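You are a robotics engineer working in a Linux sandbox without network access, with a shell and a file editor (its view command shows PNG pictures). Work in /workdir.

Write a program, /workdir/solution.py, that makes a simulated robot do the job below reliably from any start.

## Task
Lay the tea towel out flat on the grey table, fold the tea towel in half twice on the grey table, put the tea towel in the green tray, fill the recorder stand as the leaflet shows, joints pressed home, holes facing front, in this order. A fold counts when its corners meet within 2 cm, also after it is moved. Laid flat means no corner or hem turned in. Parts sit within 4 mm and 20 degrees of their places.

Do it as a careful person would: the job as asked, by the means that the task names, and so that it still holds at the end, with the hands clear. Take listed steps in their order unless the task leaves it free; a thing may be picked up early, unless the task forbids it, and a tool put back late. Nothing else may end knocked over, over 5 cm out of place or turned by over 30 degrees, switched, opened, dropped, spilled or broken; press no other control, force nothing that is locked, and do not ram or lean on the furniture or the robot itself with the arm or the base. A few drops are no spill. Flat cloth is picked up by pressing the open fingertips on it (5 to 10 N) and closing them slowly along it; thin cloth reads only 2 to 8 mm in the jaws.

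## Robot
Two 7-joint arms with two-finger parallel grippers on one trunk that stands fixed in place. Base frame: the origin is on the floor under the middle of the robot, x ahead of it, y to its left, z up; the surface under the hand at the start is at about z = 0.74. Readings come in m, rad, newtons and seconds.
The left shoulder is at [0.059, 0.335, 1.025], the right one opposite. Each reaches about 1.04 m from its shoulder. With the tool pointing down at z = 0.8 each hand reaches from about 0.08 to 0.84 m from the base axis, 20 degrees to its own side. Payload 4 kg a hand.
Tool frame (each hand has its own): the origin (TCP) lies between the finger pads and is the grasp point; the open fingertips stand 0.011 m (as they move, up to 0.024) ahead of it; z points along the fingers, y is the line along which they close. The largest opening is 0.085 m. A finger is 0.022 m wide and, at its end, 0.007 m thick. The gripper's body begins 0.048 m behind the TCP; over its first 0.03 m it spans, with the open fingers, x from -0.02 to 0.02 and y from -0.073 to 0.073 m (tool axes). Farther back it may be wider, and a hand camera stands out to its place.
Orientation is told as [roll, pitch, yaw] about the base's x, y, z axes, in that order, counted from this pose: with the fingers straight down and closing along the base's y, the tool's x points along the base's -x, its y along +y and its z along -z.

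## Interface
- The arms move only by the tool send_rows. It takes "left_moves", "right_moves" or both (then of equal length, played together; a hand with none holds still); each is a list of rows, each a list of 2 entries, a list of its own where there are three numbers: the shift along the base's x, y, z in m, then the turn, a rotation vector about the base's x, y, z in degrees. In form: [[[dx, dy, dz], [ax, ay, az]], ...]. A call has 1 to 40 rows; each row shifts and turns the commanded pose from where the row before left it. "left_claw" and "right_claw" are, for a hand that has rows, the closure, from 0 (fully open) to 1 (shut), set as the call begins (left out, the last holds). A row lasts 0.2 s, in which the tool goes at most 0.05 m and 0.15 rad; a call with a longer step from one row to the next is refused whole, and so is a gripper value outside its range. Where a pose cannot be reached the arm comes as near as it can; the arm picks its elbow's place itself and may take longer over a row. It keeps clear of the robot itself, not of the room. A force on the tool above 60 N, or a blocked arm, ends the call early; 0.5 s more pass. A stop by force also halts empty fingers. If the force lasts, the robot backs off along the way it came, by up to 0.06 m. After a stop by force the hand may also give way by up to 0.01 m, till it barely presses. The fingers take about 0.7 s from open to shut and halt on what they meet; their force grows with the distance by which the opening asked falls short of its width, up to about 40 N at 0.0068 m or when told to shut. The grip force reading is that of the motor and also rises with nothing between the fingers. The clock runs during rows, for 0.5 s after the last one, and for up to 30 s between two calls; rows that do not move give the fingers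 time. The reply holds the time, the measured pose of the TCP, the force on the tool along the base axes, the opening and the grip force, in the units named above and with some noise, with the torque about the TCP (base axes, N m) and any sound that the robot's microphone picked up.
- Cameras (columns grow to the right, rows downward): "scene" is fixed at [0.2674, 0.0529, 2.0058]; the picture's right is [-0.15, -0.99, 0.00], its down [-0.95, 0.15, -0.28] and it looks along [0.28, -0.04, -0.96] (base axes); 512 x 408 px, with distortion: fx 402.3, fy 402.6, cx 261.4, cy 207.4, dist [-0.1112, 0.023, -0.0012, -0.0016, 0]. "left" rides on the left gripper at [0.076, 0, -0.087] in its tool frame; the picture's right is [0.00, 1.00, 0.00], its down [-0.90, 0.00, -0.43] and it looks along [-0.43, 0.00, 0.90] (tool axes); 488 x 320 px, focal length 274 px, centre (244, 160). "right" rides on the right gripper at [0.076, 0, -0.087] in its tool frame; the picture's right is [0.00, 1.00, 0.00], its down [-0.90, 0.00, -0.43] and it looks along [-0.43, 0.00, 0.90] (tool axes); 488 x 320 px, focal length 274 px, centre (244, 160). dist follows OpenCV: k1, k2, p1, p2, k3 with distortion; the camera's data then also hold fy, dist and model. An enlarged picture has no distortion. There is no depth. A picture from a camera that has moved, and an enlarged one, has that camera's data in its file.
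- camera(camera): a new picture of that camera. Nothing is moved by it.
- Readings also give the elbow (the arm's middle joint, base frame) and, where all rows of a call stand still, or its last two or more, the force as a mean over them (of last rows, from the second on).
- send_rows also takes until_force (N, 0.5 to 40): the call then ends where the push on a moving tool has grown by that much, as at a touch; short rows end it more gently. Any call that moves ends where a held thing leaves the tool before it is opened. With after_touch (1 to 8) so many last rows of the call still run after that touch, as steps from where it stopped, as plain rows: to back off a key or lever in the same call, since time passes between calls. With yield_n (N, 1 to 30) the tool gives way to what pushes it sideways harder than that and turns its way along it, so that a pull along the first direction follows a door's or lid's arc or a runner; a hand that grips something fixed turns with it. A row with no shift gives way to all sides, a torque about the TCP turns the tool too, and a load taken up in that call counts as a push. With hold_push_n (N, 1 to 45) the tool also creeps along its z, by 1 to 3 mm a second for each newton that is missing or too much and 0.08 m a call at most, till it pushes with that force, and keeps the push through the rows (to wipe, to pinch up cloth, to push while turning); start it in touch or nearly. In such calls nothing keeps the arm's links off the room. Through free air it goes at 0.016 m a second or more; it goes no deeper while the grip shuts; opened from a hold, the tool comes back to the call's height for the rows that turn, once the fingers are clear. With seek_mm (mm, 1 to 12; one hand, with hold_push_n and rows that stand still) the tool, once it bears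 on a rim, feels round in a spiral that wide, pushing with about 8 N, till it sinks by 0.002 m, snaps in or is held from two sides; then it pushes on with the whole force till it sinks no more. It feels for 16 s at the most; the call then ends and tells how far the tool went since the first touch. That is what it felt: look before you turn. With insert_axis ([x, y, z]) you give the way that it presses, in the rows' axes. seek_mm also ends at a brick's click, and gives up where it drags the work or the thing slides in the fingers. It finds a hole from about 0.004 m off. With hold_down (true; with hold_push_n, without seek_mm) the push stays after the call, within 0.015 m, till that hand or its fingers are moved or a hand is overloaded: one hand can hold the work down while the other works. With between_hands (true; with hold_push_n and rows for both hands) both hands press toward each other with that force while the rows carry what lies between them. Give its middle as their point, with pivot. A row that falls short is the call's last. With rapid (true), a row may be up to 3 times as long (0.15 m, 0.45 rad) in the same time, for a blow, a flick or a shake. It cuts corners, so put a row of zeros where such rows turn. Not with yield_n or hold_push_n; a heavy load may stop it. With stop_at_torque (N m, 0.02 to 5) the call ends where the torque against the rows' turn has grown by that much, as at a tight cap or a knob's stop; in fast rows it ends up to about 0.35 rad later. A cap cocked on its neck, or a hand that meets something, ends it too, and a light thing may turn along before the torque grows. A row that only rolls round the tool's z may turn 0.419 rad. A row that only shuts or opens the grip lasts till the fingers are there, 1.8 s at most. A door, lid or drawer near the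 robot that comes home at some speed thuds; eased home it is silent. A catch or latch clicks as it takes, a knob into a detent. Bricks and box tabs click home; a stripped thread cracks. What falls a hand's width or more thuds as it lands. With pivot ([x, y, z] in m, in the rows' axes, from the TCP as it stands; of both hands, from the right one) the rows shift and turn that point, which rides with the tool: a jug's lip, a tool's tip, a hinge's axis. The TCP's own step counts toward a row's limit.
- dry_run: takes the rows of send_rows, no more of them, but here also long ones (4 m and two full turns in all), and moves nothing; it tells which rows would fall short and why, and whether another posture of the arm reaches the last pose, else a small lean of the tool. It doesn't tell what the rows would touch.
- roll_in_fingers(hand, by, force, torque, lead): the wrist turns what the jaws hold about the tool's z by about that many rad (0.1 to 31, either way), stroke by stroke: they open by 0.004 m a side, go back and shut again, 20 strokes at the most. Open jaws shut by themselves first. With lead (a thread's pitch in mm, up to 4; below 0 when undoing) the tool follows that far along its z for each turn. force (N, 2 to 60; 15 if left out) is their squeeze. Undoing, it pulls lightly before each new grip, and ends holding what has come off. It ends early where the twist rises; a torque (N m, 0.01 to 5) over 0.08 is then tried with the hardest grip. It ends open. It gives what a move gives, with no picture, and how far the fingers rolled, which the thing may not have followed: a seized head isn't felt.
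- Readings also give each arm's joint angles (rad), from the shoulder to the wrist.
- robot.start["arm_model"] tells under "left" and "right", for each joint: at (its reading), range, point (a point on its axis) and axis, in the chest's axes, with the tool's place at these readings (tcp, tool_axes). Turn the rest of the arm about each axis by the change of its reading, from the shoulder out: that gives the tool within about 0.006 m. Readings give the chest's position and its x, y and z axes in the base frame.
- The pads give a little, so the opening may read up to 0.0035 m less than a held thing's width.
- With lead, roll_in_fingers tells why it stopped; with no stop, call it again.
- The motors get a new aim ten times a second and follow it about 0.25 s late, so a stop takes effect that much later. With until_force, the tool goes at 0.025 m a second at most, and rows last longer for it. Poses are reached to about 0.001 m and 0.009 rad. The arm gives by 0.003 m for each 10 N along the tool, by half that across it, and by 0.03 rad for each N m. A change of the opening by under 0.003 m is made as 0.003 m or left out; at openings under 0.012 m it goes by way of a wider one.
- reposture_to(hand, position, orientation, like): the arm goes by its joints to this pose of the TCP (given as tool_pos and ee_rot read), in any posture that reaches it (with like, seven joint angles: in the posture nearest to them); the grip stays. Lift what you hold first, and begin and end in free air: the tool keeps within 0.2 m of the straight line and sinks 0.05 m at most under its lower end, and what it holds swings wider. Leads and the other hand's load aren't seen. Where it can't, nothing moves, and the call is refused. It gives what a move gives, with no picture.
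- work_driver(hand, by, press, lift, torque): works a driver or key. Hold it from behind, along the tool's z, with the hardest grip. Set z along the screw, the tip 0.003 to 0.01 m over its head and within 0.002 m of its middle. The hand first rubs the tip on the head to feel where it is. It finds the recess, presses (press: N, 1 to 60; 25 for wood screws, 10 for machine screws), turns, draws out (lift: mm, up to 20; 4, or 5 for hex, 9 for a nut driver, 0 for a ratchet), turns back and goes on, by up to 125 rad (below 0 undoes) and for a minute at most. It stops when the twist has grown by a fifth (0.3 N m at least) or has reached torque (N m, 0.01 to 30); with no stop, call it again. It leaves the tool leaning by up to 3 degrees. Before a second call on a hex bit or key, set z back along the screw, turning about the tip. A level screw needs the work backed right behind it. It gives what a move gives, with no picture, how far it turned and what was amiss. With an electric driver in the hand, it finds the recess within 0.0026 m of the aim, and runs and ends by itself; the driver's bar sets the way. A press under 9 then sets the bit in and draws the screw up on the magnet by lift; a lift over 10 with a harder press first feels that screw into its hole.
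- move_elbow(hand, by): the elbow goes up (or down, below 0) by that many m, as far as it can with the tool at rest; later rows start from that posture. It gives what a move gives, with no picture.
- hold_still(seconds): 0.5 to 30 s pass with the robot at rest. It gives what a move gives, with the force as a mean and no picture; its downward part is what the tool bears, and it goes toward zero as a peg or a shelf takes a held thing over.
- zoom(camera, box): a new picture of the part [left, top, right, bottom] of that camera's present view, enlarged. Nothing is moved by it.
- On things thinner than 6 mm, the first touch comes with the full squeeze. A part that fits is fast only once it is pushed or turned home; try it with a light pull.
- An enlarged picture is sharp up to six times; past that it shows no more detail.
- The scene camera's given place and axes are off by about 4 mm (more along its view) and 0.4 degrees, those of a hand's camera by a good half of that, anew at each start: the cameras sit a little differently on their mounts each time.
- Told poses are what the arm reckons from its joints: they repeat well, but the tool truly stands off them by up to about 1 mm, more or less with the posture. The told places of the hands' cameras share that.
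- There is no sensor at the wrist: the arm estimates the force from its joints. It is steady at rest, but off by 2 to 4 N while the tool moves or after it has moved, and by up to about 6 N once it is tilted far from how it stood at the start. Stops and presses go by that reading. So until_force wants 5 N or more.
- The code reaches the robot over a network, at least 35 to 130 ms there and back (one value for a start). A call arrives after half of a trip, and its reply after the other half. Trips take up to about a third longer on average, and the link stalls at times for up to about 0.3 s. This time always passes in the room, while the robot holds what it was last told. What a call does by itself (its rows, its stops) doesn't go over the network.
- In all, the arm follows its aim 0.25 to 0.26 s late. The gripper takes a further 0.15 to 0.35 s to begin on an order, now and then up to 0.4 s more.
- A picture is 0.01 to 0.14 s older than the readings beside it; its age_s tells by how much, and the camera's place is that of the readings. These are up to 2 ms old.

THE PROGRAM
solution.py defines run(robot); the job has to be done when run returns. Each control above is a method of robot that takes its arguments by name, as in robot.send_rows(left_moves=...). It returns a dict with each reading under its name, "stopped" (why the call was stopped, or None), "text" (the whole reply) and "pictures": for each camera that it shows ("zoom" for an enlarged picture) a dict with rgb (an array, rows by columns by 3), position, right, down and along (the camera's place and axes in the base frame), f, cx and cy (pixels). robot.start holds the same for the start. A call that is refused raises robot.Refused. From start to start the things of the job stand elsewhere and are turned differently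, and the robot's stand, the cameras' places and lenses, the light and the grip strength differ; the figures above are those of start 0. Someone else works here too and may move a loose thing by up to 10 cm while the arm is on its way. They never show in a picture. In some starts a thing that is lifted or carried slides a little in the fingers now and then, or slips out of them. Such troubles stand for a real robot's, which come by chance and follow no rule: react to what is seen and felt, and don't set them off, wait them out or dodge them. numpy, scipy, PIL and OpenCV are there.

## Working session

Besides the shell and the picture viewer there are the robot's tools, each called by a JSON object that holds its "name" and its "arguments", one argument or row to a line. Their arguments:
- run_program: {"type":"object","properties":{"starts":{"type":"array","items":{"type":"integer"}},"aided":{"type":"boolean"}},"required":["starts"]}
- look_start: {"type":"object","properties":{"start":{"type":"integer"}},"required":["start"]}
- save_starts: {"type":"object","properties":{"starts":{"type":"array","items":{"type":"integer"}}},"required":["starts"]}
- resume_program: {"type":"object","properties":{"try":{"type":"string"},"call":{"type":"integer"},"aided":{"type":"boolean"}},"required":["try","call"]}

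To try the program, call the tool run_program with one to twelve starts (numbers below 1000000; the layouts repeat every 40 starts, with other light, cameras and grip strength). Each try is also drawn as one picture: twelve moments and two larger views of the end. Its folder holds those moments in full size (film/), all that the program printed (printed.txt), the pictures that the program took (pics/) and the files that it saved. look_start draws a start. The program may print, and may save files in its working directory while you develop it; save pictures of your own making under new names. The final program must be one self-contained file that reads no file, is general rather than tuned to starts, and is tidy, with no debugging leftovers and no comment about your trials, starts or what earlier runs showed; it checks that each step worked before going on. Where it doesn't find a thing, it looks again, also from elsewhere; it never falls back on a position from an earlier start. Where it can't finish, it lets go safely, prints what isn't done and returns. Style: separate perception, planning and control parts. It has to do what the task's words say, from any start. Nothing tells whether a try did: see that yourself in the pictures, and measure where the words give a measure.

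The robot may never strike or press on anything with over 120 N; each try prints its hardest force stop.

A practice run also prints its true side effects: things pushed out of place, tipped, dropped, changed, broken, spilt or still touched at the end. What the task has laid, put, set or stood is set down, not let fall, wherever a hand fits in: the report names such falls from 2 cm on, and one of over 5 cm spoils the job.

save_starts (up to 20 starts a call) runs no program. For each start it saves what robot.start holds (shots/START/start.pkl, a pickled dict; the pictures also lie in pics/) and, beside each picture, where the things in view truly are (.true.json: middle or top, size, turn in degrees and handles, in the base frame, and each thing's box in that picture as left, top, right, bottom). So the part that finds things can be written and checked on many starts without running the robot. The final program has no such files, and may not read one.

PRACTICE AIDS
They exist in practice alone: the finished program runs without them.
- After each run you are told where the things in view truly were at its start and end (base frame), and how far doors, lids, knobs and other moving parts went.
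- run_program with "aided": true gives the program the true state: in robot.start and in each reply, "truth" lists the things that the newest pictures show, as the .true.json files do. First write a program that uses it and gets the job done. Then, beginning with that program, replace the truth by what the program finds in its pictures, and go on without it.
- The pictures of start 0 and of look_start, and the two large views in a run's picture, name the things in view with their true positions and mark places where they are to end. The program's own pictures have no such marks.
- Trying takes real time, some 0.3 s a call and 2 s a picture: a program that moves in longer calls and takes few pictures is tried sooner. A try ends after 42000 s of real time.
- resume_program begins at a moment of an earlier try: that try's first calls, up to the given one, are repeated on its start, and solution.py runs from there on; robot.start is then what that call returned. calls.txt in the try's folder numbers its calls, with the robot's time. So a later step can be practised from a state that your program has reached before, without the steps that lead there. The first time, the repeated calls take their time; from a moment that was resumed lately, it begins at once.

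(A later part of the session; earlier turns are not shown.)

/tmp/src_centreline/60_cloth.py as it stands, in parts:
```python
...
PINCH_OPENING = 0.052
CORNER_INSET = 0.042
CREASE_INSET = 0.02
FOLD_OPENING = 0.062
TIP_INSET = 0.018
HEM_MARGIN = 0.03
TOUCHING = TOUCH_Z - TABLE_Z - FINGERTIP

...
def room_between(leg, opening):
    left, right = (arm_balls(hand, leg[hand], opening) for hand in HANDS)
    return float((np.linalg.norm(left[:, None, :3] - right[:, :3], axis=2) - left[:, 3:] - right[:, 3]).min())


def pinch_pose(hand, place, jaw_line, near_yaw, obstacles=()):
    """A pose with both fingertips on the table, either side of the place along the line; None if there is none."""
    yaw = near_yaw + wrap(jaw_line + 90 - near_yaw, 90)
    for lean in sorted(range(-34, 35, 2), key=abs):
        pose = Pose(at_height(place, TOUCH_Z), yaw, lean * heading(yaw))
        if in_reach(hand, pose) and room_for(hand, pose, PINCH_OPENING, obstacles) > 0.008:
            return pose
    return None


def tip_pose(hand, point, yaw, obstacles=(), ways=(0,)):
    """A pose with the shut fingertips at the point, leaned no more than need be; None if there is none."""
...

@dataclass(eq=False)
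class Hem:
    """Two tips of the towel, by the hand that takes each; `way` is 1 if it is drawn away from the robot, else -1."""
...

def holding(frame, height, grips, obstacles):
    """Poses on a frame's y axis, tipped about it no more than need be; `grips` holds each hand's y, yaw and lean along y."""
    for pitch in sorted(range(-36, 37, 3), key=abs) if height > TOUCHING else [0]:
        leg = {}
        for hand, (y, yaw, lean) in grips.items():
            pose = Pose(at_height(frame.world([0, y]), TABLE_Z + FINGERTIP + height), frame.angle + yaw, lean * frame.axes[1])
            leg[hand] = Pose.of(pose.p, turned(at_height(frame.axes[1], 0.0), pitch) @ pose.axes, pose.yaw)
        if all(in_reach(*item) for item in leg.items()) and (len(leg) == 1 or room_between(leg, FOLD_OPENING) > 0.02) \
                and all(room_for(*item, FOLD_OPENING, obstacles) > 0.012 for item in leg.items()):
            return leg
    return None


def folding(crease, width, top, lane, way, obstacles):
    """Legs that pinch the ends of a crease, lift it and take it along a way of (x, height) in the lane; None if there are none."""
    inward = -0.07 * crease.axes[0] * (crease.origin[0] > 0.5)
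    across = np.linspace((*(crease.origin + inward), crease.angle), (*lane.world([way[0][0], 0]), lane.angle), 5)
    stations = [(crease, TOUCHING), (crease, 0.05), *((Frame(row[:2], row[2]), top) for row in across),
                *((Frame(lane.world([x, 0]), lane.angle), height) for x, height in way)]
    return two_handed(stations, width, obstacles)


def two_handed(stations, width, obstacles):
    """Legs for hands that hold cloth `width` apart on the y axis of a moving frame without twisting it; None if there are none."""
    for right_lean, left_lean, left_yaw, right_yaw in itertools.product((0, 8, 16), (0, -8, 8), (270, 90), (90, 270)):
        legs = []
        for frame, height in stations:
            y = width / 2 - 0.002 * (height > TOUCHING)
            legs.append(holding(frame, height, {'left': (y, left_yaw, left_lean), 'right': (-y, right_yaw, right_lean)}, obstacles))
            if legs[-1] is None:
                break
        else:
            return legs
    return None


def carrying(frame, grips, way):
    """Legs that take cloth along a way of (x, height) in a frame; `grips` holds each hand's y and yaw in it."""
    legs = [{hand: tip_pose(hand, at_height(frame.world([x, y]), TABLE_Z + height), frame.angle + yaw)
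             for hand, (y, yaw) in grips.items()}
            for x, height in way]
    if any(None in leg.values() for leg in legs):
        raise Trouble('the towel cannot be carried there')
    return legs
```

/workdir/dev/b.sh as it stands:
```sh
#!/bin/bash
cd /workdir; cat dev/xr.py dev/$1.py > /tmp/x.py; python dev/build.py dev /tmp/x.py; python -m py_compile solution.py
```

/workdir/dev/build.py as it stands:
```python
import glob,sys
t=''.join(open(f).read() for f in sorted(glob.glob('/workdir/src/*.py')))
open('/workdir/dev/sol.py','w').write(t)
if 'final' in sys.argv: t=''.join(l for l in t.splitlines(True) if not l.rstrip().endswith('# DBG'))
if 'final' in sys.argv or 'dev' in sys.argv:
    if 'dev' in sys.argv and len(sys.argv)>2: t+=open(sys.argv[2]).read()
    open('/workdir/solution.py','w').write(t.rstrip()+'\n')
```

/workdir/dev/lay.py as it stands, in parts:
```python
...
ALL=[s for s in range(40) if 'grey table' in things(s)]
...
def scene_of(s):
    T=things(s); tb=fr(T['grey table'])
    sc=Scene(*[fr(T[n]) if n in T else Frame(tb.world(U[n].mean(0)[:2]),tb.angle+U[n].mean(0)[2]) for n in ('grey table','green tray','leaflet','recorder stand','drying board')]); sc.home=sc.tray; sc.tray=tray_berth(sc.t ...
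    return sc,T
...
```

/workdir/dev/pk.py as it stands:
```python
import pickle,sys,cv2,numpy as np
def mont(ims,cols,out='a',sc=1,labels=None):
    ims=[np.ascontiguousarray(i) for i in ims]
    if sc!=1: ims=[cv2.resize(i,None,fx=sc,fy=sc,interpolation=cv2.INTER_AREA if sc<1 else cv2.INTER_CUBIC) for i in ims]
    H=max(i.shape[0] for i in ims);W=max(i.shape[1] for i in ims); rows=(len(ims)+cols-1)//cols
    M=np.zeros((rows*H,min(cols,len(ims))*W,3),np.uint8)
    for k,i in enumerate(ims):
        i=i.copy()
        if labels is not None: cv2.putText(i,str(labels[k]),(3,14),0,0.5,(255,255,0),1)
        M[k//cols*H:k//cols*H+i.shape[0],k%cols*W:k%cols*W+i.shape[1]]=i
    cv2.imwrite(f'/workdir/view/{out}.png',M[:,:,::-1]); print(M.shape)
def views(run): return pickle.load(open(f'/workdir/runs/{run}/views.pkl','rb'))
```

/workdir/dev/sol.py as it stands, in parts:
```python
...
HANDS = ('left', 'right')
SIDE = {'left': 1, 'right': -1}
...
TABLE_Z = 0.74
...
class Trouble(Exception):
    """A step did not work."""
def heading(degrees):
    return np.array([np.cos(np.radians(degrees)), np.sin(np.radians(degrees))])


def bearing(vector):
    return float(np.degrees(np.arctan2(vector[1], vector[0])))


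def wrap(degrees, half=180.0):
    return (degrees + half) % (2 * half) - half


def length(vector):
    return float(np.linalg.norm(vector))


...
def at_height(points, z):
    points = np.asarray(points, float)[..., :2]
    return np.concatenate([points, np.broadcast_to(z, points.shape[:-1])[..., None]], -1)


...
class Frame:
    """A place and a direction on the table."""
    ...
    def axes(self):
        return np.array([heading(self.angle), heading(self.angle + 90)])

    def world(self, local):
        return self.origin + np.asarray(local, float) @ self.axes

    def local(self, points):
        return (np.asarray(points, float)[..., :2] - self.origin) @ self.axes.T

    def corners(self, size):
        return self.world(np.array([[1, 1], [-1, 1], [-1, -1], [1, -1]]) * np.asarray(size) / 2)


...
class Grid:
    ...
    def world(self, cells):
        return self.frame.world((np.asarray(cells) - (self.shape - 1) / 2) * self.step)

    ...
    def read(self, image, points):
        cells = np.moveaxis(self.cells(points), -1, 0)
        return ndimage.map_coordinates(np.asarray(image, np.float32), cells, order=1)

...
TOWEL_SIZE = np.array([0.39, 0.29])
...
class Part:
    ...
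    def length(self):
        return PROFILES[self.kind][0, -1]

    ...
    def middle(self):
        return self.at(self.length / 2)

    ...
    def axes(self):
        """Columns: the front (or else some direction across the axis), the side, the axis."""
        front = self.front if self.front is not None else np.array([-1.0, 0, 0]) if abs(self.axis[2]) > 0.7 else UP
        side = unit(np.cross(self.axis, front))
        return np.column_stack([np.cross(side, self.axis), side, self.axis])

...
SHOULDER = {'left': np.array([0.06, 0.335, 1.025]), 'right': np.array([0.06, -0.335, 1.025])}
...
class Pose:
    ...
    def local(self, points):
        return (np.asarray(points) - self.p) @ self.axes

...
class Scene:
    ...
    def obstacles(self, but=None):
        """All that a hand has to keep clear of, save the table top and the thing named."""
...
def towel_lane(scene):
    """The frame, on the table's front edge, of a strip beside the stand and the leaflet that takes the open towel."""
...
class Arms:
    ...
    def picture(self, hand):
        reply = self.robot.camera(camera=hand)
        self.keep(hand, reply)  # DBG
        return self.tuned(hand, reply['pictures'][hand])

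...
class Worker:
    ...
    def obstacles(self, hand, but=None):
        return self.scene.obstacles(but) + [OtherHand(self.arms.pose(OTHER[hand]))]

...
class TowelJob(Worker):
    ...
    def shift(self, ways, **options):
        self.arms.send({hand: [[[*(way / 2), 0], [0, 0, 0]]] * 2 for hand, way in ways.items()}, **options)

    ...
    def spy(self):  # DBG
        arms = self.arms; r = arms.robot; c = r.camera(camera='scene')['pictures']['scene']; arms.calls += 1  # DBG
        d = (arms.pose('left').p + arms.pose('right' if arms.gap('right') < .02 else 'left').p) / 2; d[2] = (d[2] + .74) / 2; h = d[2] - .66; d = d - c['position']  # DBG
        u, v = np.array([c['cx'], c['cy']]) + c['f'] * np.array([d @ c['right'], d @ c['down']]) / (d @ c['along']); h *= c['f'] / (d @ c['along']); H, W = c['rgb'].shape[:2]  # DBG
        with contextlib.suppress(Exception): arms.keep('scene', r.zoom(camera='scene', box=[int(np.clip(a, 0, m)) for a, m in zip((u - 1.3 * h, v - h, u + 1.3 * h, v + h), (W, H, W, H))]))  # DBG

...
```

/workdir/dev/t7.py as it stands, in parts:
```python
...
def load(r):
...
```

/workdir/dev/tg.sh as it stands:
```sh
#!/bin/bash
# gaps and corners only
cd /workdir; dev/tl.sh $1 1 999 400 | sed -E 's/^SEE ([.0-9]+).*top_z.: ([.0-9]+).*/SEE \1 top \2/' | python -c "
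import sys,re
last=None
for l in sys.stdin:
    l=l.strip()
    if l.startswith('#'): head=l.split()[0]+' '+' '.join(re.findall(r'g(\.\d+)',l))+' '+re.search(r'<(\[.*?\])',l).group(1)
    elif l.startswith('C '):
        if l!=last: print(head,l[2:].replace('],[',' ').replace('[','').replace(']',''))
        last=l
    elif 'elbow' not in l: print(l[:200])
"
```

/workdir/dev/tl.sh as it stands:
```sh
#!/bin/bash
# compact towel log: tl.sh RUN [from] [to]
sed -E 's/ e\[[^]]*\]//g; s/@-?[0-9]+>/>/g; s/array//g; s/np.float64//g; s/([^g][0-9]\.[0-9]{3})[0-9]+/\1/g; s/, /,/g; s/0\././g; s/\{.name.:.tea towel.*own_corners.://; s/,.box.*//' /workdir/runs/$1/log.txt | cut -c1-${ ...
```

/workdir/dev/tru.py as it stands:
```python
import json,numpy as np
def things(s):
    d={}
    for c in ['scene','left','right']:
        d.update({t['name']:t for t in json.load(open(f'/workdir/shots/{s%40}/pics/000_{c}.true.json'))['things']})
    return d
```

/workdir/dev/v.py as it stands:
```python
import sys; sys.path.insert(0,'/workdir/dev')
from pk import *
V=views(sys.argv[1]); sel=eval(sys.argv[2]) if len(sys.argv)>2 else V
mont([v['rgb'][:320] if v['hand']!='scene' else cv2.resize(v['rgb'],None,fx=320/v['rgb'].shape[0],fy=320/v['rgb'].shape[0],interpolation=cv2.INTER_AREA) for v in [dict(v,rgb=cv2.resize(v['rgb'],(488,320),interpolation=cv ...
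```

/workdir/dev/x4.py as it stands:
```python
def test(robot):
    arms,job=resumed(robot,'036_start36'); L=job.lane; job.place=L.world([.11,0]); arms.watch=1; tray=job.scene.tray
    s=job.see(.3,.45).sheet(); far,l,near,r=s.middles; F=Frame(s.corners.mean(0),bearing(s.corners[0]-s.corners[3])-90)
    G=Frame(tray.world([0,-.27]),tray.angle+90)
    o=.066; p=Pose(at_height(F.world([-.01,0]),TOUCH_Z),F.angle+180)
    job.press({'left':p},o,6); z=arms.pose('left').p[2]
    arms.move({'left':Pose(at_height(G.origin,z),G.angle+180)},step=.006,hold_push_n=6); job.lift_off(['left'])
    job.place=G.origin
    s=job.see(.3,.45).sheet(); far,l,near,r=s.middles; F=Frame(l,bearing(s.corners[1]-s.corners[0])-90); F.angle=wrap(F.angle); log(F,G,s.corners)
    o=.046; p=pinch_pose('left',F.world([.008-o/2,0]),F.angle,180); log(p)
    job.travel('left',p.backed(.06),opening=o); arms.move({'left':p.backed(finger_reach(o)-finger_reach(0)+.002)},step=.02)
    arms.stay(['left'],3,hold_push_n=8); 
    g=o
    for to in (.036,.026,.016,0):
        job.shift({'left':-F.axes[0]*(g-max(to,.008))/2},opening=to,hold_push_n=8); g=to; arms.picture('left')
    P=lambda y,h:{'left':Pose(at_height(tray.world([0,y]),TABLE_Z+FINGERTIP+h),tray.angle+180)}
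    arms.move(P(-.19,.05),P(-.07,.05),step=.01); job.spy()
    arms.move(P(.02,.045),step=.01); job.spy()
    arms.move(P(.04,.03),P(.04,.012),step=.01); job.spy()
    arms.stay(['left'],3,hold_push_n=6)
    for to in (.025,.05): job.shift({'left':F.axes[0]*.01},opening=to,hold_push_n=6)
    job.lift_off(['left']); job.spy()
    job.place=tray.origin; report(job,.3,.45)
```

View /workdir/view/a.png

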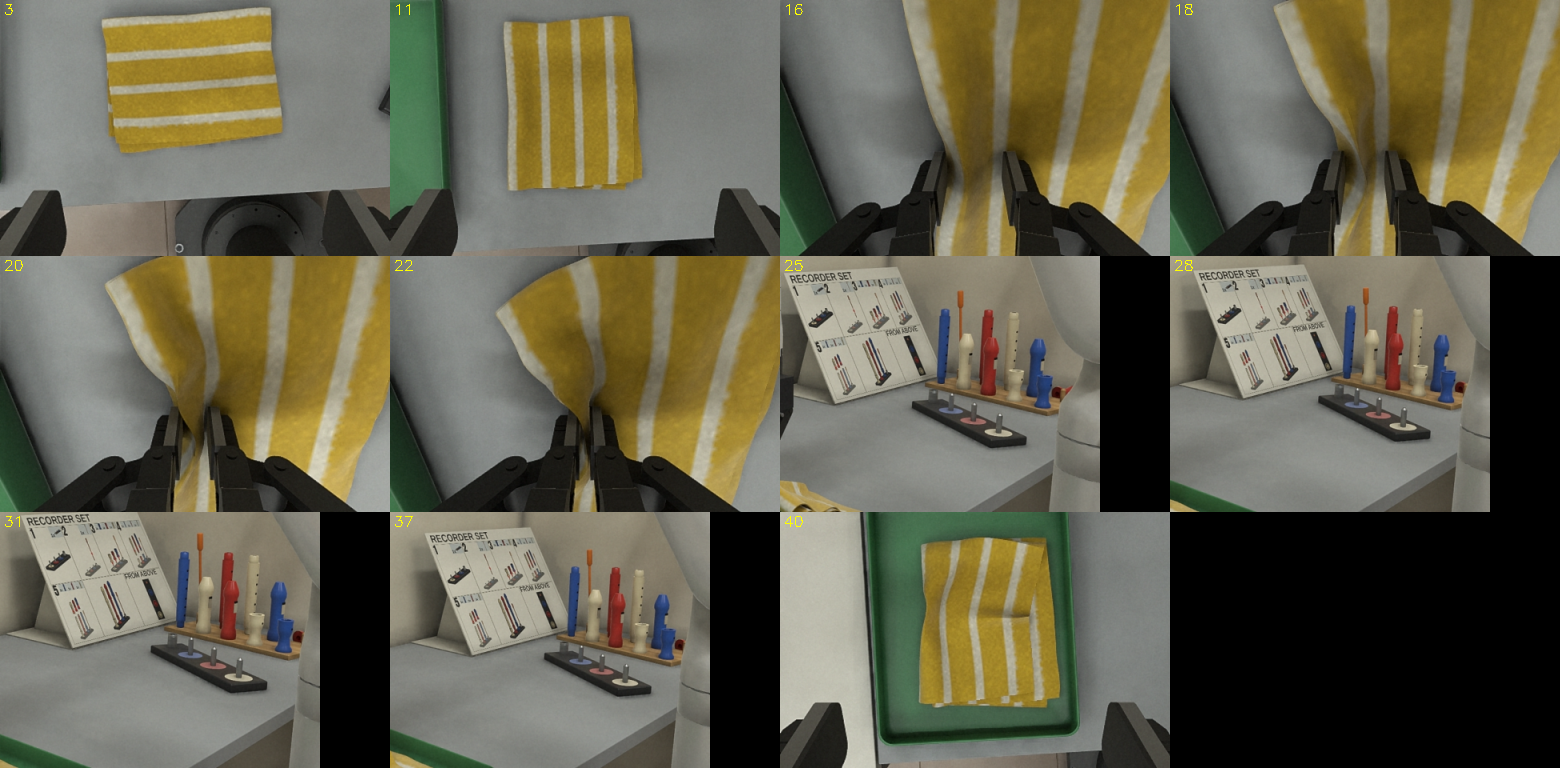

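```bash
cd /workdir
python - <<'E'
t=open('dev/x4.py').read()
t=t.replace("o=.046;","o=.072;").replace("(.036,.026,.016,0)","(.06,.048,.036,.026,.016,0)").replace("; job.spy()","; arms.picture('left')").replace("g=to; arms.picture('left')","g=to")
t=t.replace("for to in (.025,.05): job.shift({'left':F.axes[0]*.01}","for to in (.03,.06): job.shift({'left':F.axes[0]*.013}").replace("P(.02,.045)","P(0,.045)").replace("P(.04,.03),P(.04,.012)","P(.02,.03),P(.02,.012)")
open('dev/x4.py','w').write(t)
E
dev/b.sh x4
```

```text
(no output)
```

{"name": "resume_program", "arguments": {
  "try": "053_start36",
  "call": 155,
  "aided": true
}}

```text
start 36: the program ran to its end; ended at 372 s after 34 calls; force stops 0; side effects: none; picture: runs/057_start36/film.png
truly, at the start (base frame, m): tea towel middle [0.486, 0.074, 0.757], its own corners [[0.389, 0.022, 0.755], [0.453, 0.073, 0.741], [0.649, 0.028, 0.761], [0.46, 0.207, 0.741]], 30% lying open; grey table top [0.593, 0.044, 0.74], turned -87.0 degrees; towel tray top [0.472, 0.345, 0.744], turned -96.0 degrees; recorder stand middle [0.474, -0.141, 0.765], turned -117.0 degrees; cleaning rod middle [0.668, -0.444, 0.855], turned -98.0 degrees; cream foot joint middle [0.485, -0.354, 0.781], turned -98.0 degrees; red foot joint middle [0.431, -0.485, 0.754], turned 161.0 degrees; blue foot joint middle [0.422, -0.345, 0.781], turned -98.0 degrees; cream middle joint middle [0.538, -0.431, 0.835], turned -98.0 degrees; cream head joint middle [0.612, -0.373, 0.811], turned -98.0 degrees; red middle joint middle [0.602, -0.44, 0.835], turned -98.0 degrees; red head joint middle [0.548, -0.364, 0.811], turned -98.0 degrees; blue middle joint middle [0.675, -0.382, 0.835], turned -98.0 degrees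; blue head joint middle [0.475, -0.422, 0.811], turned -98.0 degrees; drying board middle [0.543, -0.397, 0.759], turned -98.0 degrees; green tray middle [0.472, 0.345, 0.755], turned -96.0 degrees
truly, at the end (base frame, m): tea towel middle [0.409, 0.513, 0.752], its own corners [[0.31, 0.445, 0.745], [0.33, 0.447, 0.753], [0.329, 0.433, 0.75], [0.314, 0.446, 0.747]], 24% lying open; grey table top [0.593, 0.044, 0.74], turned -87.0 degrees; towel tray top [0.413, 0.511, 0.744], turned -87.0 degrees; recorder stand middle [0.474, -0.141, 0.765], turned -117.0 degrees; cleaning rod middle [0.668, -0.444, 0.855], turned -98.0 degrees; cream foot joint middle [0.485, -0.354, 0.781], turned -98.0 degrees; red foot joint middle [0.431, -0.485, 0.754], turned 161.0 degrees; blue foot joint middle [0.422, -0.345, 0.781], turned -98.0 degrees; cream middle joint middle [0.538, -0.431, 0.835], turned -98.0 degrees; cream head joint middle [0.612, -0.373, 0.811], turned -98.0 degrees; red middle joint middle [0.602, -0.44, 0.835], turned -98.0 degrees; red head joint middle [0.548, -0.364, 0.811], turned -98.0 degrees; blue middle joint middle [0.675, -0.382, 0.835], turned -98.0 degrees; blue head joint middle [0.475, -0.422, 0.811], turned -98.0 degrees; green tray middle [0.413, 0.511, 0.755], turned -87.0 degrees; drying board middle [0.543, -0.397, 0.759], turned -98.0 degrees
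```

```bash
cd /workdir; dev/tg.sh 057_start36 | cut -c1-170 | tail -18; python dev/v.py 057_start36 'V[2:]' 4 .8
```

```text
#7 .0668 [.427,.241,.760] 326,192,1 337,184,7 340,173,3 330,191,3,.757
SEE .028 top .757
Frame(origin=([.425 ,.321]),angle=91.802) Frame(origin=([.428,.241 ]),angle=(93.0)) [[.521,.324],[.329,.318],[.329,.171],[.531,.186]]
<[.426,.293,.769] y182 l0>
#15 .06 [.426,.286,.761] 327,191,1 338,183,7 341,172,3 331,190,3,.766
#16 .048 [.427,.280,.763] 328,193,1 339,184,7 343,173,3 332,192,3,.768
#17 .0365 [.427,.273,.765] 328,195,1 338,187,7 342,175,3 333,193,3,.77
#18 .0253 [.428,.270,.766] 328,193,1 339,185,7 343,174,3 333,192,3,.773
#19 .0155 [.428,.265,.767] 331,186,1 343,181,8 347,167,3 336,185,3,.772
#20 .0067 [.428,.261,.767] 333,183,1 346,179,8 348,164,3 337,182,3,.776
#21 .0065 [.415,.439,.808] 315,359,6 338,359,14 334,349,3 320,359,10,.816
#23 .0065 [.413,.510,.807] 313,431,5 333,434,11 332,421,10 317,434,7,.813
#25 .0065 [.413,.530,.774] 312,442,5 332,444,13 330,431,9 316,444,7,.783
#27 .0065 [.413,.530,.771] 312,442,5 333,444,14 330,431,9 316,445,7,.781
#28 .0305 [.412,.543,.771] 312,443,5 332,445,13 330,431,10 315,445,7,.778
#29 .0605 [.412,.555,.768] 310,445,5 330,447,13 329,433,10 314,446,7,.775
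SEE .027 top .775
sheet [.131,.193,.138,.211] .013 true 03 12 01 23 02 13 [4,14,21,20,23,17]
(512, 1560, 3)
```

View /workdir/view/a.png

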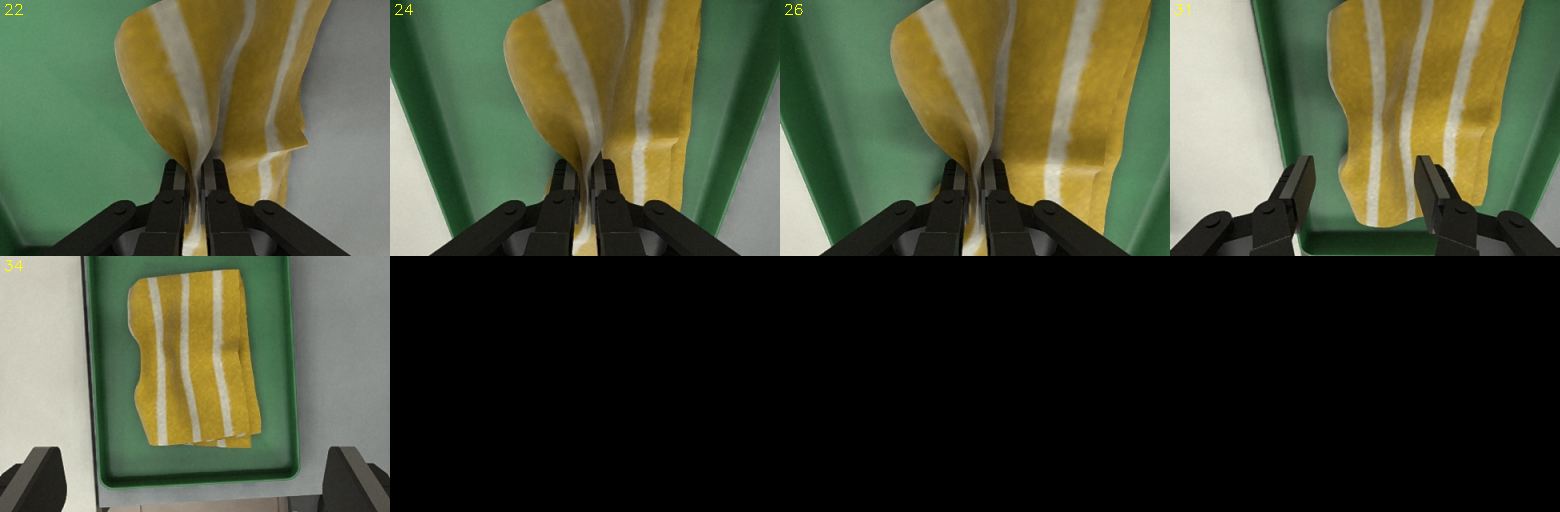

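```bash
cd /workdir; cp dev/x4.py dev/x4_transfer.py; cat dev/lay.py dev/t3.py dev/pk.py; cat dev/t11.py | head -40; grep -n "def \|^class " src/10_picture.py src/20_scene.py
```

```text
import sys; sys.path.insert(0,'/workdir/dev')
from sol import *
from tru import things
fr=lambda t:Frame(np.array(t.get('centre',t.get('top'))[:2]),t['yaw']+90)
ALL=[s for s in range(40) if 'grey table' in things(s)]
def usual(n): return np.array([np.r_[fr(T['grey table']).local(fr(T[n]).origin),fr(T[n]).angle-fr(T['grey table']).angle] for T in map(things,ALL) if n in T])
U={n:usual(n) for n in ('leaflet','green tray')}
def scene_of(s):
    T=things(s); tb=fr(T['grey table'])
    sc=Scene(*[fr(T[n]) if n in T else Frame(tb.world(U[n].mean(0)[:2]),tb.angle+U[n].mean(0)[2]) for n in ('grey table','green tray','leaflet','recorder stand','drying board')]); sc.home=sc.tray; sc.tray=tray_berth(sc.table)
    return sc,T
if __name__=='__main__':
    for n,u in U.items(): print(n,u.min(0).round(2),u.max(0).round(2))
import sys; sys.path.insert(0,'/workdir/dev')
from sol import *
import sol
from pk import mont,views
def draw(tw,T=None,half=.19,hems=None):
    pic=tw.above
    im=pic.sample(pic.rgb,at_height(tw.grid.points,CLOTH_Z))[0].clip(0,255).astype('u1')[::-1,::-1].copy()
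    px=lambda p:tuple(int(v) for v in (tw.grid.shape-1-tw.grid.cells(p))[::-1])
    for i,_ in tw.tips(): cv2.circle(im,px(tw.outline[i]),1,(0,0,0),-1)
    H=tw.hems() if hems is None else hems
    for k,(m,*cs) in enumerate(H[:1]):
      for c,col in zip(cs,((0,0,255),(255,0,0))):
        cv2.line(im,px(c.tip),px(c.tip+.04*heading(c.inward)),col,1); cv2.circle(im,px(c.tip),3,col,-1); cv2.putText(im,f'{c.sharp:.2f}/{c.free:.2f} h{c.height*1000:.0f}',px(c.tip+[.005,.05]),0,.45,col,1)
    for c in (T or []): cv2.circle(im,px(np.array(c[:2])),2,(0,255,0),-1)
    u,v=px(tw.centre); h=int(half/tw.grid.step); im=np.pad(im,((h,h),(h,h),(0,0)))[v:v+2*h,u+h//6:u+2*h-h//6].copy()
    cv2.putText(im,' '.join(f'{h[0]:.2f}' for h in H[:3]),(3,2*h-5),0,.45,(0,0,0),1)
    return im
if __name__=='__main__':
  ims=[]
  for s in (13,20,25,36,39,11):
    S,T=pickle.load(open(f'/workdir/runs/023_start{s}/views.pkl','rb'))
    g={h:table_grey([Picture(p) for p in S if p['hand']==h and p['tag']=='survey']) for h in HANDS}
    V=[Picture(p,np.zeros(6),g[p['hand']]) for p in S]; t=time.time()
    tw=Towel([V[4]],Frame(np.array(T['tea towel']['centre'][:2]),0)); ims.append(draw(tw,T['tea towel']['own_corners'])); print(time.time()-t)
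  mont(ims,6)
import pickle,sys,cv2,numpy as np
def mont(ims,cols,out='a',sc=1,labels=None):
    ims=[np.ascontiguousarray(i) for i in ims]
    if sc!=1: ims=[cv2.resize(i,None,fx=sc,fy=sc,interpolation=cv2.INTER_AREA if sc<1 else cv2.INTER_CUBIC) for i in ims]
    H=max(i.shape[0] for i in ims);W=max(i.shape[1] for i in ims); rows=(len(ims)+cols-1)//cols
    M=np.zeros((rows*H,min(cols,len(ims))*W,3),np.uint8)
    for k,i in enumerate(ims):
        i=i.copy()
        if labels is not None: cv2.putText(i,str(labels[k]),(3,14),0,0.5,(255,255,0),1)
        M[k//cols*H:k//cols*H+i.shape[0],k%cols*W:k%cols*W+i.shape[1]]=i
    cv2.imwrite(f'/workdir/view/{out}.png',M[:,:,::-1]); print(M.shape)
def views(run): return pickle.load(open(f'/workdir/runs/{run}/views.pkl','rb'))
from lay import *
def d(legs): return legs and ' '.join(f"y{legs[0][h].yaw:.0f} {length(legs[0][h].lean):.0f}/{max(length(l[h].lean) for l in legs):.0f}/{length(legs[-1][h].lean):.0f}" for h in HANDS)
for s in (0,4,5,6,8,11,13,15,36,37):
    sc,T=scene_of(s); L=towel_lane(sc); ob=sc.obstacles(); t=time.time(); out=[]
    h=.17; out.append(d(folding(Frame(L.world([.225,0]),L.angle),.25,h+.04,L,[(-.022,h-.06),(h-.03,.06),(h+.04,.042)],ob)))
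    way=np.linspace((*L.world([.13,0]),L.angle),(*L.world([.2,0]),L.angle-55),7)
    out.append(d(two_handed([(Frame(r[:2],r[2]),TOUCHING) for r in way],.21,ob)))
    h=.12; out.append(d(folding(Frame(L.world([.2,0]),L.angle+35),.15,h+.04,L,[(-.022,.04),(.05,.025),(h+.05,.012)],ob)))
    print(s,np.round(L.origin,2),round(L.angle),*out,sep='|')
src/10_picture.py:9:class Picture:
src/10_picture.py:12:    def __init__(self, data, mount=np.zeros(6), grey=None):
src/10_picture.py:23:    def like(self, colour):
src/10_picture.py:28:    def pixels(self, points):
src/10_picture.py:32:    def rays(self, pixels):
src/10_picture.py:35:    def on_plane(self, pixels, z):
src/10_picture.py:39:    def shows(self, pixels):
src/10_picture.py:45:    def sample(self, image, points):
src/10_picture.py:53:class Grid:
src/10_picture.py:56:    def __init__(self, frame, size, step):
src/10_picture.py:61:    def world(self, cells):
src/10_picture.py:64:    def cells(self, points):
src/10_picture.py:67:    def read(self, image, points):
src/10_picture.py:71:    def disc(self, diameter):
src/10_picture.py:76:def log_colour(rgb):
src/10_picture.py:80:def table_grey(pictures):
src/10_picture.py:91:def tones(rgb, grey):
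src/10_picture.py:97:def mount_error(pictures):
src/10_picture.py:116:    def misses(scaled):
src/20_scene.py:1:def ramp(values, low, high):
src/20_scene.py:5:def likeness(name, tone):
src/20_scene.py:24:def mosaic(pictures, grid, name, z, unseen=0.0, merge=np.mean):
src/20_scene.py:31:def scores(grid, maps, pattern, reach, angle):
src/20_scene.py:43:def best_fit(grid, maps, pattern, reach, angles):
src/20_scene.py:54:def polished(frame, score, shift, turn):
src/20_scene.py:62:def share(zone):
src/20_scene.py:66:def box_distance(x, y, size):
src/20_scene.py:70:def rim_points(size, grow, count=24):
src/20_scene.py:76:def find_table(pictures):
src/20_scene.py:93:def table_grid(table, step):
src/20_scene.py:97:def find_tray(pictures, table):
src/20_scene.py:116:def find_leaflet(pictures, table):
src/20_scene.py:122:    def pattern(x, y):
src/20_scene.py:141:def find_stand(pictures, table):
src/20_scene.py:146:    def pattern(x, y):
src/20_scene.py:162:def find_board(pictures, table):
src/20_scene.py:168:    def pattern(x, y):
```

```bash
cd /workdir; python dev/build.py; python dev/t3.py >/dev/null; cat > dev/t12.py <<'E'
from lay import *
out=[]
for s in ALL:
    sc,T=scene_of(s); L=towel_lane(sc)
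    if 'tea towel' not in T: continue
    C=np.array(T['tea towel']['own_corners']); c=np.array(T['tea towel']['centre'][:2]); m=(C[2]+C[3])[:2]/2
    out.append(f"{s}:x0 {L.origin[0]:.2f} c{np.round(L.local(c),2).tolist()} f{wrap(bearing(m-c)-L.angle):.0f} w{length(C[2]-C[3]):.2f}".replace('0.','.'))
print(' | '.join(out))
E
python dev/t12.py
```

```text
0:x0 .39 c[.24, -.11] f10 w.23 | 1:x0 .40 c[.24, -.1] f26 w.24 | 2:x0 .32 c[.29, -.06] f17 w.22 | 3:x0 .30 c[.28, -.14] f79 w.27 | 4:x0 .30 c[.3, -.15] f25 w.24 | 5:x0 .42 c[.34, -.11] f-4 w.17 | 6:x0 .25 c[.27, -.04] f43 w.23 | 7:x0 .40 c[.22, -.08] f35 w.24 | 8:x0 .39 c[.3, -.05] f86 w.18 | 9:x0 .28 c[.26, -.05] f43 w.24 | 10:x0 .36 c[.31, -.14] f32 w.25 | 11:x0 .32 c[.24, -.12] f17 w.24 | 12:x0 .33 c[.31, -.12] f30 w.24 | 13:x0 .27 c[.28, -.17] f8 w.16 | 14:x0 .38 c[.26, -.1] f52 w.26 | 15:x0 .32 c[.33, -.09] f15 w.26 | 17:x0 .44 c[.29, -.11] f43 w.22 | 18:x0 .33 c[.31, -.13] f37 w.25 | 19:x0 .33 c[.21, -.08] f62 w.25 | 20:x0 .26 c[.27, -.16] f17 w.26 | 21:x0 .33 c[.22, -.11] f13 w.25 | 22:x0 .26 c[.33, -.11] f30 w.24 | 23:x0 .40 c[.3, -.1] f60 w.24 | 24:x0 .30 c[.3, -.1] f47 w.23 | 25:x0 .23 c[.33, -.12] f40 w.22 | 26:x0 .34 c[.27, -.23] f35 w.24 | 28:x0 .35 c[.22, -.09] f35 w.26 | 29:x0 .32 c[.35, -.13] f24 w.27 | 30:x0 .45 c[.26, -.1] f5 w.23 | 31:x0 .31 c[.23, -.13] f48 w.26 | 32:x0 .42 c[.27, -.06] f18 w.23 | 33:x0 .26 c[.3, -.07] f33 w.27 | 34:x0 .36 c[.23, -.09] f53 w.22 | 35:x0 .41 c[.22, -.07] f44 w.24 | 36:x0 .27 c[.21, -.1] f29 w.26 | 37:x0 .44 c[.28, -.09] f24 w.23 | 38:x0 .35 c[.26, -.02] f41 w.23 | 39:x0 .34 c[.3, -.07] f27 w.24
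```

View /workdir/view/a.png

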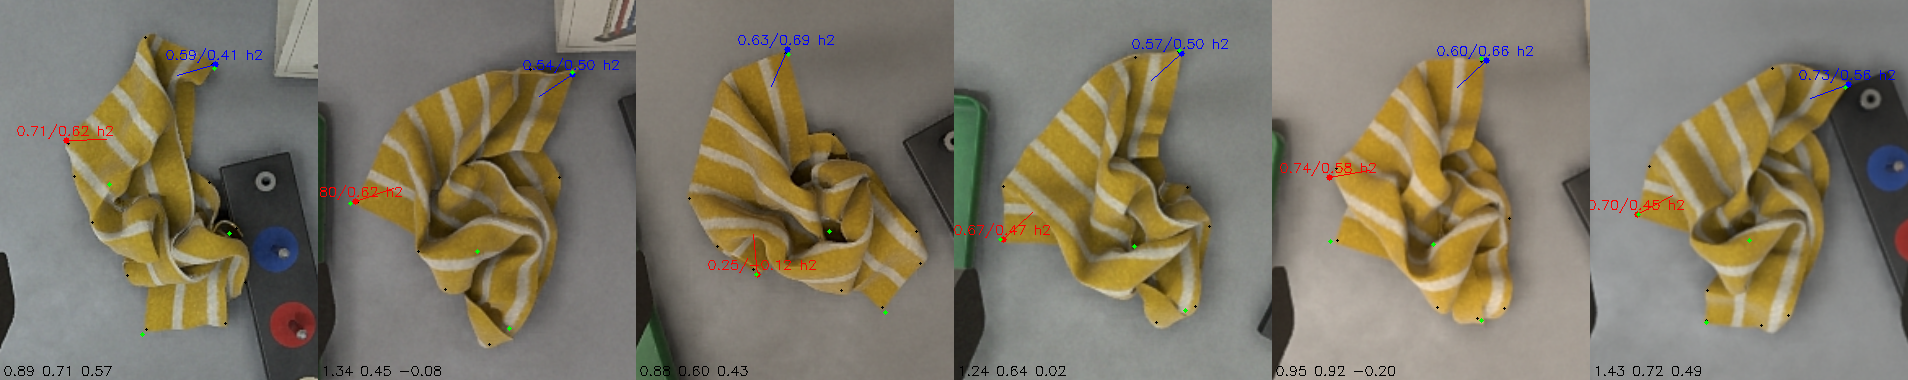

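```bash
cd /workdir; dev/tl.sh 053_start36 1 999 230 | grep -E "^ +#(9|10|11|14|15|16|17|18|19|22|23|24|28) "; echo; dev/tl.sh 039_start36 1 999 230 | grep -E "^ +#" | sed -n 5,12p; grep -h "^SEE" runs/039_start36/log.txt | head -2 | cut -c1-600
```

```text
   #9 t264 l<[.417,.231,.762] y308 l0> F[-.4,.4,.5] g.0645 r<[.508,.112,.762] y128 l0> F[-1.3,.4,-.2] g.0648  
   #10 t266 l<[.419,.231,.759] y308 l0> F[-2.5,3.0,17.3] g.0653 r<[.511,.114,.758] y128 l1> F[-2.5,.2,13.1] g.0655 16  
   #11 t267 l<[.419,.230,.762] y308 l0> F[-1.4,.9,15.4] g.0548 r<[.512,.116,.761] y128 l1> F[-1.9,-.5,15.5] g.056 16  
   #14 t272 l<[.420,.230,.766] y308 l0> F[-.9,.8,16.4] g.0208 r<[.512,.116,.765] y128 l1> F[.0,1.9,16.5] g.022 16  
   #15 t274 l<[.420,.230,.766] y308 l0> F[.5,-.6,14.9] g.0165 r<[.511,.116,.765] y128 l1> F[-.6,1.7,15.6] g.0165 16  
   #18 t275 l<[.415,.232,.773] y308 l0> F[.0,.7,-1.2] g.0155 r<[.506,.109,.768] y127 l1> F[.7,.8,-3.8] g.016  
   #19 t277 l<[.415,.232,.773] y308 l1> F[-.8,.9,-.4] g.064 r<[.506,.109,.767] y127 l1> F[.8,.4,-4.3] g.064  
   #22 t278 l<[.418,.230,.762] y308 l0> F[-1.6,.5,1.4] g.064 r<[.51,.113,.762] y128 l0> F[-.5,-.1,-1.6] g.064  
   #23 t279 l<[.418,.230,.759] y308 l0> F[-4.0,2.6,13.5] g.0653 r<[.510,.114,.759] y128 l0> F[-2.4,-.6,12.3] g.0653 16  
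   #24 t281 l<[.420,.229,.762] y308 l0> F[-1.5,1.6,15.8] g.0548 r<[.511,.116,.761] y128 l0> F[-1.9,-.4,17.1] g.0548 16  
   #28 t292 l<[.419,.229,.766] y308 l0> F[-1.7,-.2,17.3] g.0047 r<[.512,.117,.766] y128 l1> F[-.5,1.6,15.0] g.0035 16  

   #6 t166 l<[.509,.311,.768] y275 l0> F[-.5,1.2,3.5] g.0525 r<[.529,.062,.77] y275 l0> F[-1.3,.2,-1.3] g.0525  
   #7 t168 l<[.509,.311,.765] y275 l0> F[-.5,.2,1.7] g.0525 r<[.529,.062,.762] y275 l0> F[-.3,-.1,3.8] g.0527 7  
   #8 t173 l<[.509,.311,.765] y275 l0> F[-.6,.4,7.0] g.0265 r<[.530,.064,.765] y275 l0> F[-1.6,.7,7.8] g.0248 7  
   #9 t179 l<[.511,.311,.765] y275 l0> F[-.3,2.3,7.0] g.0025 r<[.531,.064,.765] y275 l1> F[.4,1.5,7.9] g.0027 7  
   #12 t185 l<[.233,.285,.978] y273 l0> F[.6,1.1,1.9] g.0025 r<[.246,.037,.975] y273 l1> F[.1,.2,-1.9] g.0027  
   #13 t186 l<[.235,.283,.981] y273 l0> F[.7,1.4,.0] g.0025 r<[.248,.038,.982] y273 l0> F[-1.1,.3,-2.8] g.0027  
   #14 t188 l<[.235,.284,.981] y273 l0> F[.7,.0,-.1] g.0025 r<[.248,.038,.982] y273 l0> F[-1.0,.2,-2.8] g.0027  
   #16 t193 l<[.485,.297,.770] y273 l0> F[-1.6,-.4,2.5] g.0025 r<[.498,.053,.769] y273 l0> F[-.5,-.2,-1.2] g.0027  
SEE 0.1127 {'name': 'tea towel', 'centre': [0.521, 0.187, 0.741], 'corners': [[0.339, 0.03, 0.743], [0.723, 0.054, 0.741], [0.702, 0.342, 0.741], [0.311, 0.319, 0.741]], 'top_z': 0.751, 'own_corners': [[0.311, 0.319, 0.741], [0.339, 0.03, 0.743], [0.723, 0.054, 0.741], [0.702, 0.342, 0.741]], 'lies_open': 0.98}
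SEE 0.0576 {'name': 'tea towel', 'centre': [0.404, 0.173, 0.742], 'corners': [[0.321, 0.019, 0.742], [0.513, 0.034, 0.748], [0.501, 0.32, 0.742], [0.304, 0.321, 0.742]], 'top_z': 0.749, 'own_corners': [[0.304, 0.321, 0.742], [0.318, 0.029, 0.745], [0.321, 0.019, 0.742], [0.306, 0.314, 0.741]], 'lies_open': 0.51}
```

```bash
cd /workdir; cat dev/ed.py; cp -r src dev/src_ctx7; python - <<'E'
import re
p='src/60_cloth.py'; t=open(p).read()
a=t.index('@dataclass(eq=False)\nclass Hem'); b=t.index('def holding(')
t=t[:a]+'''def hem_line(lane):
    """How far along the lane a hem may lie for the hands to stand nearly upright on its corners."""
    return next((x for x in np.arange(0.38, 0.28, -0.01) if length(lane.world([x, -0.12]) - SHOULDER['right'][:2]) < 0.73), 0.28)


def corner_yaw(hand):
    """The yaw, counted from the lane, at which the jaws close along the diagonal of a far corner."""
    return 180 - 45 * SIDE[hand]


@dataclass(eq=False)
class Hem:
    """Two tips of the towel, by the hand that takes each."""
    corners: dict

    @property
    def width(self):
        return length(self.corners['left'].tip - self.corners['right'].tip)

    @property
    def frame(self):
        """The middle between the tips, facing out of the towel."""
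        left, right = (self.corners[hand].tip for hand in HANDS)
        return Frame((left + right) / 2, wrap(bearing(left - right) - 90))

    def pinches(self, obstacles):
        """Poses that pinch the two tips along their diagonals; None if one of them cannot be reached."""
        poses = {hand: pinch_pose(hand, corner.tip + CORNER_INSET * heading(corner.inward), corner.inward,
                                  self.frame.angle + corner_yaw(hand), obstacles) for hand, corner in self.corners.items()}
        return None if None in poses.values() or room_between(poses, PINCH_OPENING) < 0.02 else poses

    def straightening(self, lane, obstacles):
        """Legs for two fingertips that press on the tips and draw the hem straight across the lane; None if there are none."""
        left, right = (corner.tip + (TIP_INSET + min(corner.height, 0.02) / 2) * heading(corner.inward)
                       for corner in map(self.corners.get, HANDS))
        x = np.clip(lane.local([left, right])[:, 0].max(), 0.27, hem_line(lane) - 0.01)
        start = np.r_[(left + right) / 2, wrap(bearing(left - right) - 90), length(left - right)]
        legs = []
        for *place, angle, width in np.linspace(start, np.r_[lane.world([x, 0]), lane.angle, TOWEL_SIZE[1] - 0.034], 5):
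            frame = Frame(np.array(place), angle)
            legs.append({hand: tip_pose(hand, at_height(frame.world([0, SIDE[hand] * width / 2]), TABLE_Z + TOUCHING),
                                        angle + 180, obstacles, (0, -30, 30)) for hand in HANDS})
        return None if any(None in leg.values() or room_between(leg, 0) < 0.02 for leg in legs) else legs


def dragging(start, goal, turn, obstacles):
    """Legs for one open hand that presses on cloth, slides it to the goal and turns it; None if there are none."""
    options = []
    for hand, yaw in itertools.product(HANDS, range(60, 301, 30)):
        way = np.linspace((*start, yaw - turn / 2), (*goal, yaw + turn / 2), 5)
        poses = [pinch_pose(hand, row[:2], row[2] + 90, row[2], obstacles) for row in way]
        if None not in poses:
            effort = max(length(pose.lean) for pose in poses) + abs(yaw - 180) / 30 + 5 * (hand == 'right')
            options.append((effort, [{hand: pose} for pose in poses]))
    return min(options, key=lambda option: option[0])[1] if options else None


'''+t[b:]
a=t.index('def folding('); b=t.index('def two_handed(')
t=t[:a]+'''def folding(crease, width, hang, lane, obstacles):
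    """Legs that take up the ends of a crease, let the halves hang, and draw them onto the lane over the table's edge."""
    inward = -0.07 * crease.axes[0] * (crease.origin[0] > 0.5)
    across = np.linspace((*(crease.origin + inward), crease.angle), (*lane.world([-OFF_EDGE, 0]), lane.angle), 5)
    way = [(-OFF_EDGE, max(hang - 0.07, 0.04)), (0.05, 0.04), (max(hang + 0.04, 0.17), 0.03)]
    stations = [(crease, TOUCHING), (crease, 0.05), *((Frame(row[:2], row[2]), hang + 0.04) for row in across),
                *((Frame(lane.world([x, 0]), lane.angle), height) for x, height in way)]
    return two_handed(stations, width, obstacles)


def turning(middle, lane, obstacles):
    """Legs that slide the halved towel round to where both hands can take it for the second fold; None if there are none."""
    for x, angle in ((0.2, -55), (0.18, -70), (0.17, -90), (0.24, -55)):
        goal = Frame(lane.world([x, 0]), lane.angle + angle)
        way = np.linspace((*middle.origin, middle.angle), (*goal.origin, goal.angle), 7)
        legs = two_handed([(Frame(row[:2], row[2]), TOUCHING) for row in way], 0.21, obstacles)
        if legs and all(folding(Frame(lane.world([x + off, 0]), goal.angle + 90), 0.15, 0.1, lane, obstacles) for off in (-0.012, 0.012)):
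            return legs
    return None


'''+t[b:]
a=t.index('def carrying(')
t=t[:a]+'''def carrying(lane, width, way):
    """Legs that take two corners, `width` apart, along a way of (x, height) in the lane; at height 0 they are on the table."""
    def pose(hand, x, height):
        place, yaw = lane.world([x, SIDE[hand] * width / 2]), lane.angle + corner_yaw(hand)
        return tip_pose(hand, at_height(place, TABLE_Z + height), yaw) if height else pinch_pose(hand, place, yaw + 90, yaw)

    legs = [{hand: pose(hand, *station) for hand in HANDS} for station in way]
    if any(None in leg.values() for leg in legs):
        raise Trouble('the towel cannot be carried there')
    return legs
'''
t=t.replace('range(-34, 35, 2)','range(-44, 45, 2)').replace('HEM_MARGIN = 0.03\n','HEM_MARGIN = 0.02\nOFF_EDGE = 0.022\n').replace('FOLD_OPENING = 0.062','FOLD_OPENING = 0.066').replace('CREASE_INSET = 0.02','CREASE_INSET = 0.022')
open(p,'w').write(t)
E
python dev/build.py; cat > dev/t11.py <<'E'
from lay import *
def d(legs): return legs and ' '.join(f"{length(legs[0][h].lean):.0f}/{max(length(l[h].lean) for l in legs):.0f}/{length(legs[-1][h].lean):.0f}" for h in legs[0])
for s in ALL:
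    sc,T=scene_of(s); L=towel_lane(sc); ob=sc.obstacles(); t=time.time(); out=[]
    if .28<L.origin[0]<.38: continue
    x=hem_line(L)
    try: out.append(d(carrying(L,.2,[(x-.05,0),(.2,.41),(-.025,.41),(-.025,.3),(x-.05,0)]))); out.append(d(carrying(L,.234,[(.38,0)])))
    except Trouble: out.append('X')
    out.append(d(folding(Frame(L.world([.215,0]),L.angle),.25,.145,L,ob)))
    l=turning(Frame(L.world([.135,0]),L.angle),L,ob); out.append(d(l)); out.append(l and round(l[-1]['left'].yaw-l[0]['left'].yaw))
    print(s,np.round(L.origin,2),round(L.angle),round(x,2),*out,round(time.time()-t),sep='|')
E
python dev/t11.py
```

```text
def sub(f,a,b,n=1):
    import glob
    f=glob.glob('/workdir/src/'+f+'*')[0]; t=open(f).read(); assert t.count(a)>=1 and (n==0 or t.count(a)==n),(f,t.count(a),a[:60]); open(f,'w').write(t.replace(a,b))
def between(f,a,b,new):
    import glob
    f=glob.glob('/workdir/src/'+f+'*')[0]; t=open(f).read(); i=t.index(a); j=t.index(b,i+1) if b else len(t); open(f,'w').write(t[:i]+new+t[j:])
0|[0.39 0.13]|-4|0.33|0/4/0 0/14/0|6/6/6 14/14/14|0/0/0 0/0/0|0/0/0 0/0/0|-55|0
1|[0.4  0.06]|2|0.32|0/4/0 0/14/0|6/6/6 16/16/16|0/0/0 0/0/0|0/0/0 0/0/0|-55|0
5|[0.42 0.05]|0|0.32|0/8/0 0/14/0|12/12/12 18/18/18|0/0/0 0/0/0|0/0/0 0/0/0|-55|0
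6|[0.25 0.17]|5|0.38|0/0/0 0/6/0|0/0/0 2/2/2|0/30/0 0/30/0|0/0/0 0/0/0|-55|0
7|[0.4  0.09]|-4|0.34|0/6/0 0/12/0|8/8/8 12/12/12|0/0/0 0/0/0|0/0/0 0/0/0|-55|0
8|[0.39 0.16]|-6|0.32|0/4/0 0/16/0|6/6/6 14/14/14|0/0/0 0/0/0|0/0/0 0/0/0|-55|0
13|[0.27 0.12]|-5|0.38|0/0/0 0/2/0|0/0/0 0/0/0|0/15/0 0/15/0|0/0/0 0/0/0|-55|0
17|[0.44 0.1 ]|-7|0.31|0/12/0 0/18/0|22/22/22 18/18/18|0/0/0 0/0/0|0/0/0 0/0/0|-70|0
20|[0.26 0.19]|0|0.38|0/0/0 0/8/0|0/0/0 0/0/0|0/24/0 0/24/0|0/0/0 0/0/0|-55|0
22|[0.26 0.23]|-1|0.38|X|0/24/0 0/24/0|0/0/0 0/0/0|-55|0
23|[0.4  0.17]|-4|0.29|0/4/0 0/20/0|8/8/8 18/18/18|0/0/0 0/0/0|0/0/0 0/0/0|-70|0
25|[0.23 0.25]|6|0.34|X|0/33/0 0/33/0|None|None|0
30|[0.45 0.17]|-4|0.28|0/10/0 4/24/4|20/20/20 26/26/26|0/0/0 0/0/0|0/0/0 8/8/8|-70|0
32|[0.42 0.08]|-5|0.33|0/10/0 0/14/0|16/16/16 14/14/14|0/0/0 0/0/0|0/0/0 0/0/0|-55|0
33|[0.26 0.23]|3|0.35|0/0/0 0/14/0|0/0/0 10/10/10|0/24/0 0/24/0|0/0/0 0/0/0|-55|0
35|[0.41 0.02]|-4|0.36|0/10/0 0/8/0|14/14/14 10/10/10|0/0/0 0/0/0|0/0/0 0/0/0|-55|0
36|[0.27 0.16]|3|0.38|0/0/0 0/6/0|0/0/0 2/2/2|0/24/0 0/24/0|0/0/0 0/0/0|-55|0
37|[0.44 0.18]|-3|0.28|0/8/0 4/26/4|16/16/16 28/28/28|0/0/0 0/0/0|0/0/0 16/16/16|-90|1
```

```bash
cd /workdir; grep -n -A8 "^def room_blocks" src/50_reach.py; python - <<'E'
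import sys; sys.path.insert(0,'dev')
from pk import *
import glob
ims=[cv2.imread(glob.glob(f'shots/{s}/pics/*scene.png')[0])[:,:,::-1] for s in (25,22,6,33)]
S,T=pickle.load(open('runs/023_start25/views.pkl','rb'))
ims+=[p['rgb'] for p in S[:4]]
mont([cv2.resize(i,(488,360)) for i in ims],4,sc=.8)
E
```

```text
163:def room_blocks(table):
164-    """The walls behind and to the right of the table, and the robot's own stand."""
165-    return [Block(Frame(table.world([TABLE_SIZE[0] / 2 + 0.5, 0]), table.angle), (1, 4), 3),
166-            Block(Frame(table.world([0, -TABLE_SIZE[1] / 2 - 0.5]), table.angle), (4, 1), 3),
167-            Block(Frame(np.zeros(2), 0), (0.44, 0.94), 0.81)]
168-
169-
170-class Chain:
171-    """An arm's joints, for foreseeing where its elbow goes."""
(576, 1560, 3)
```

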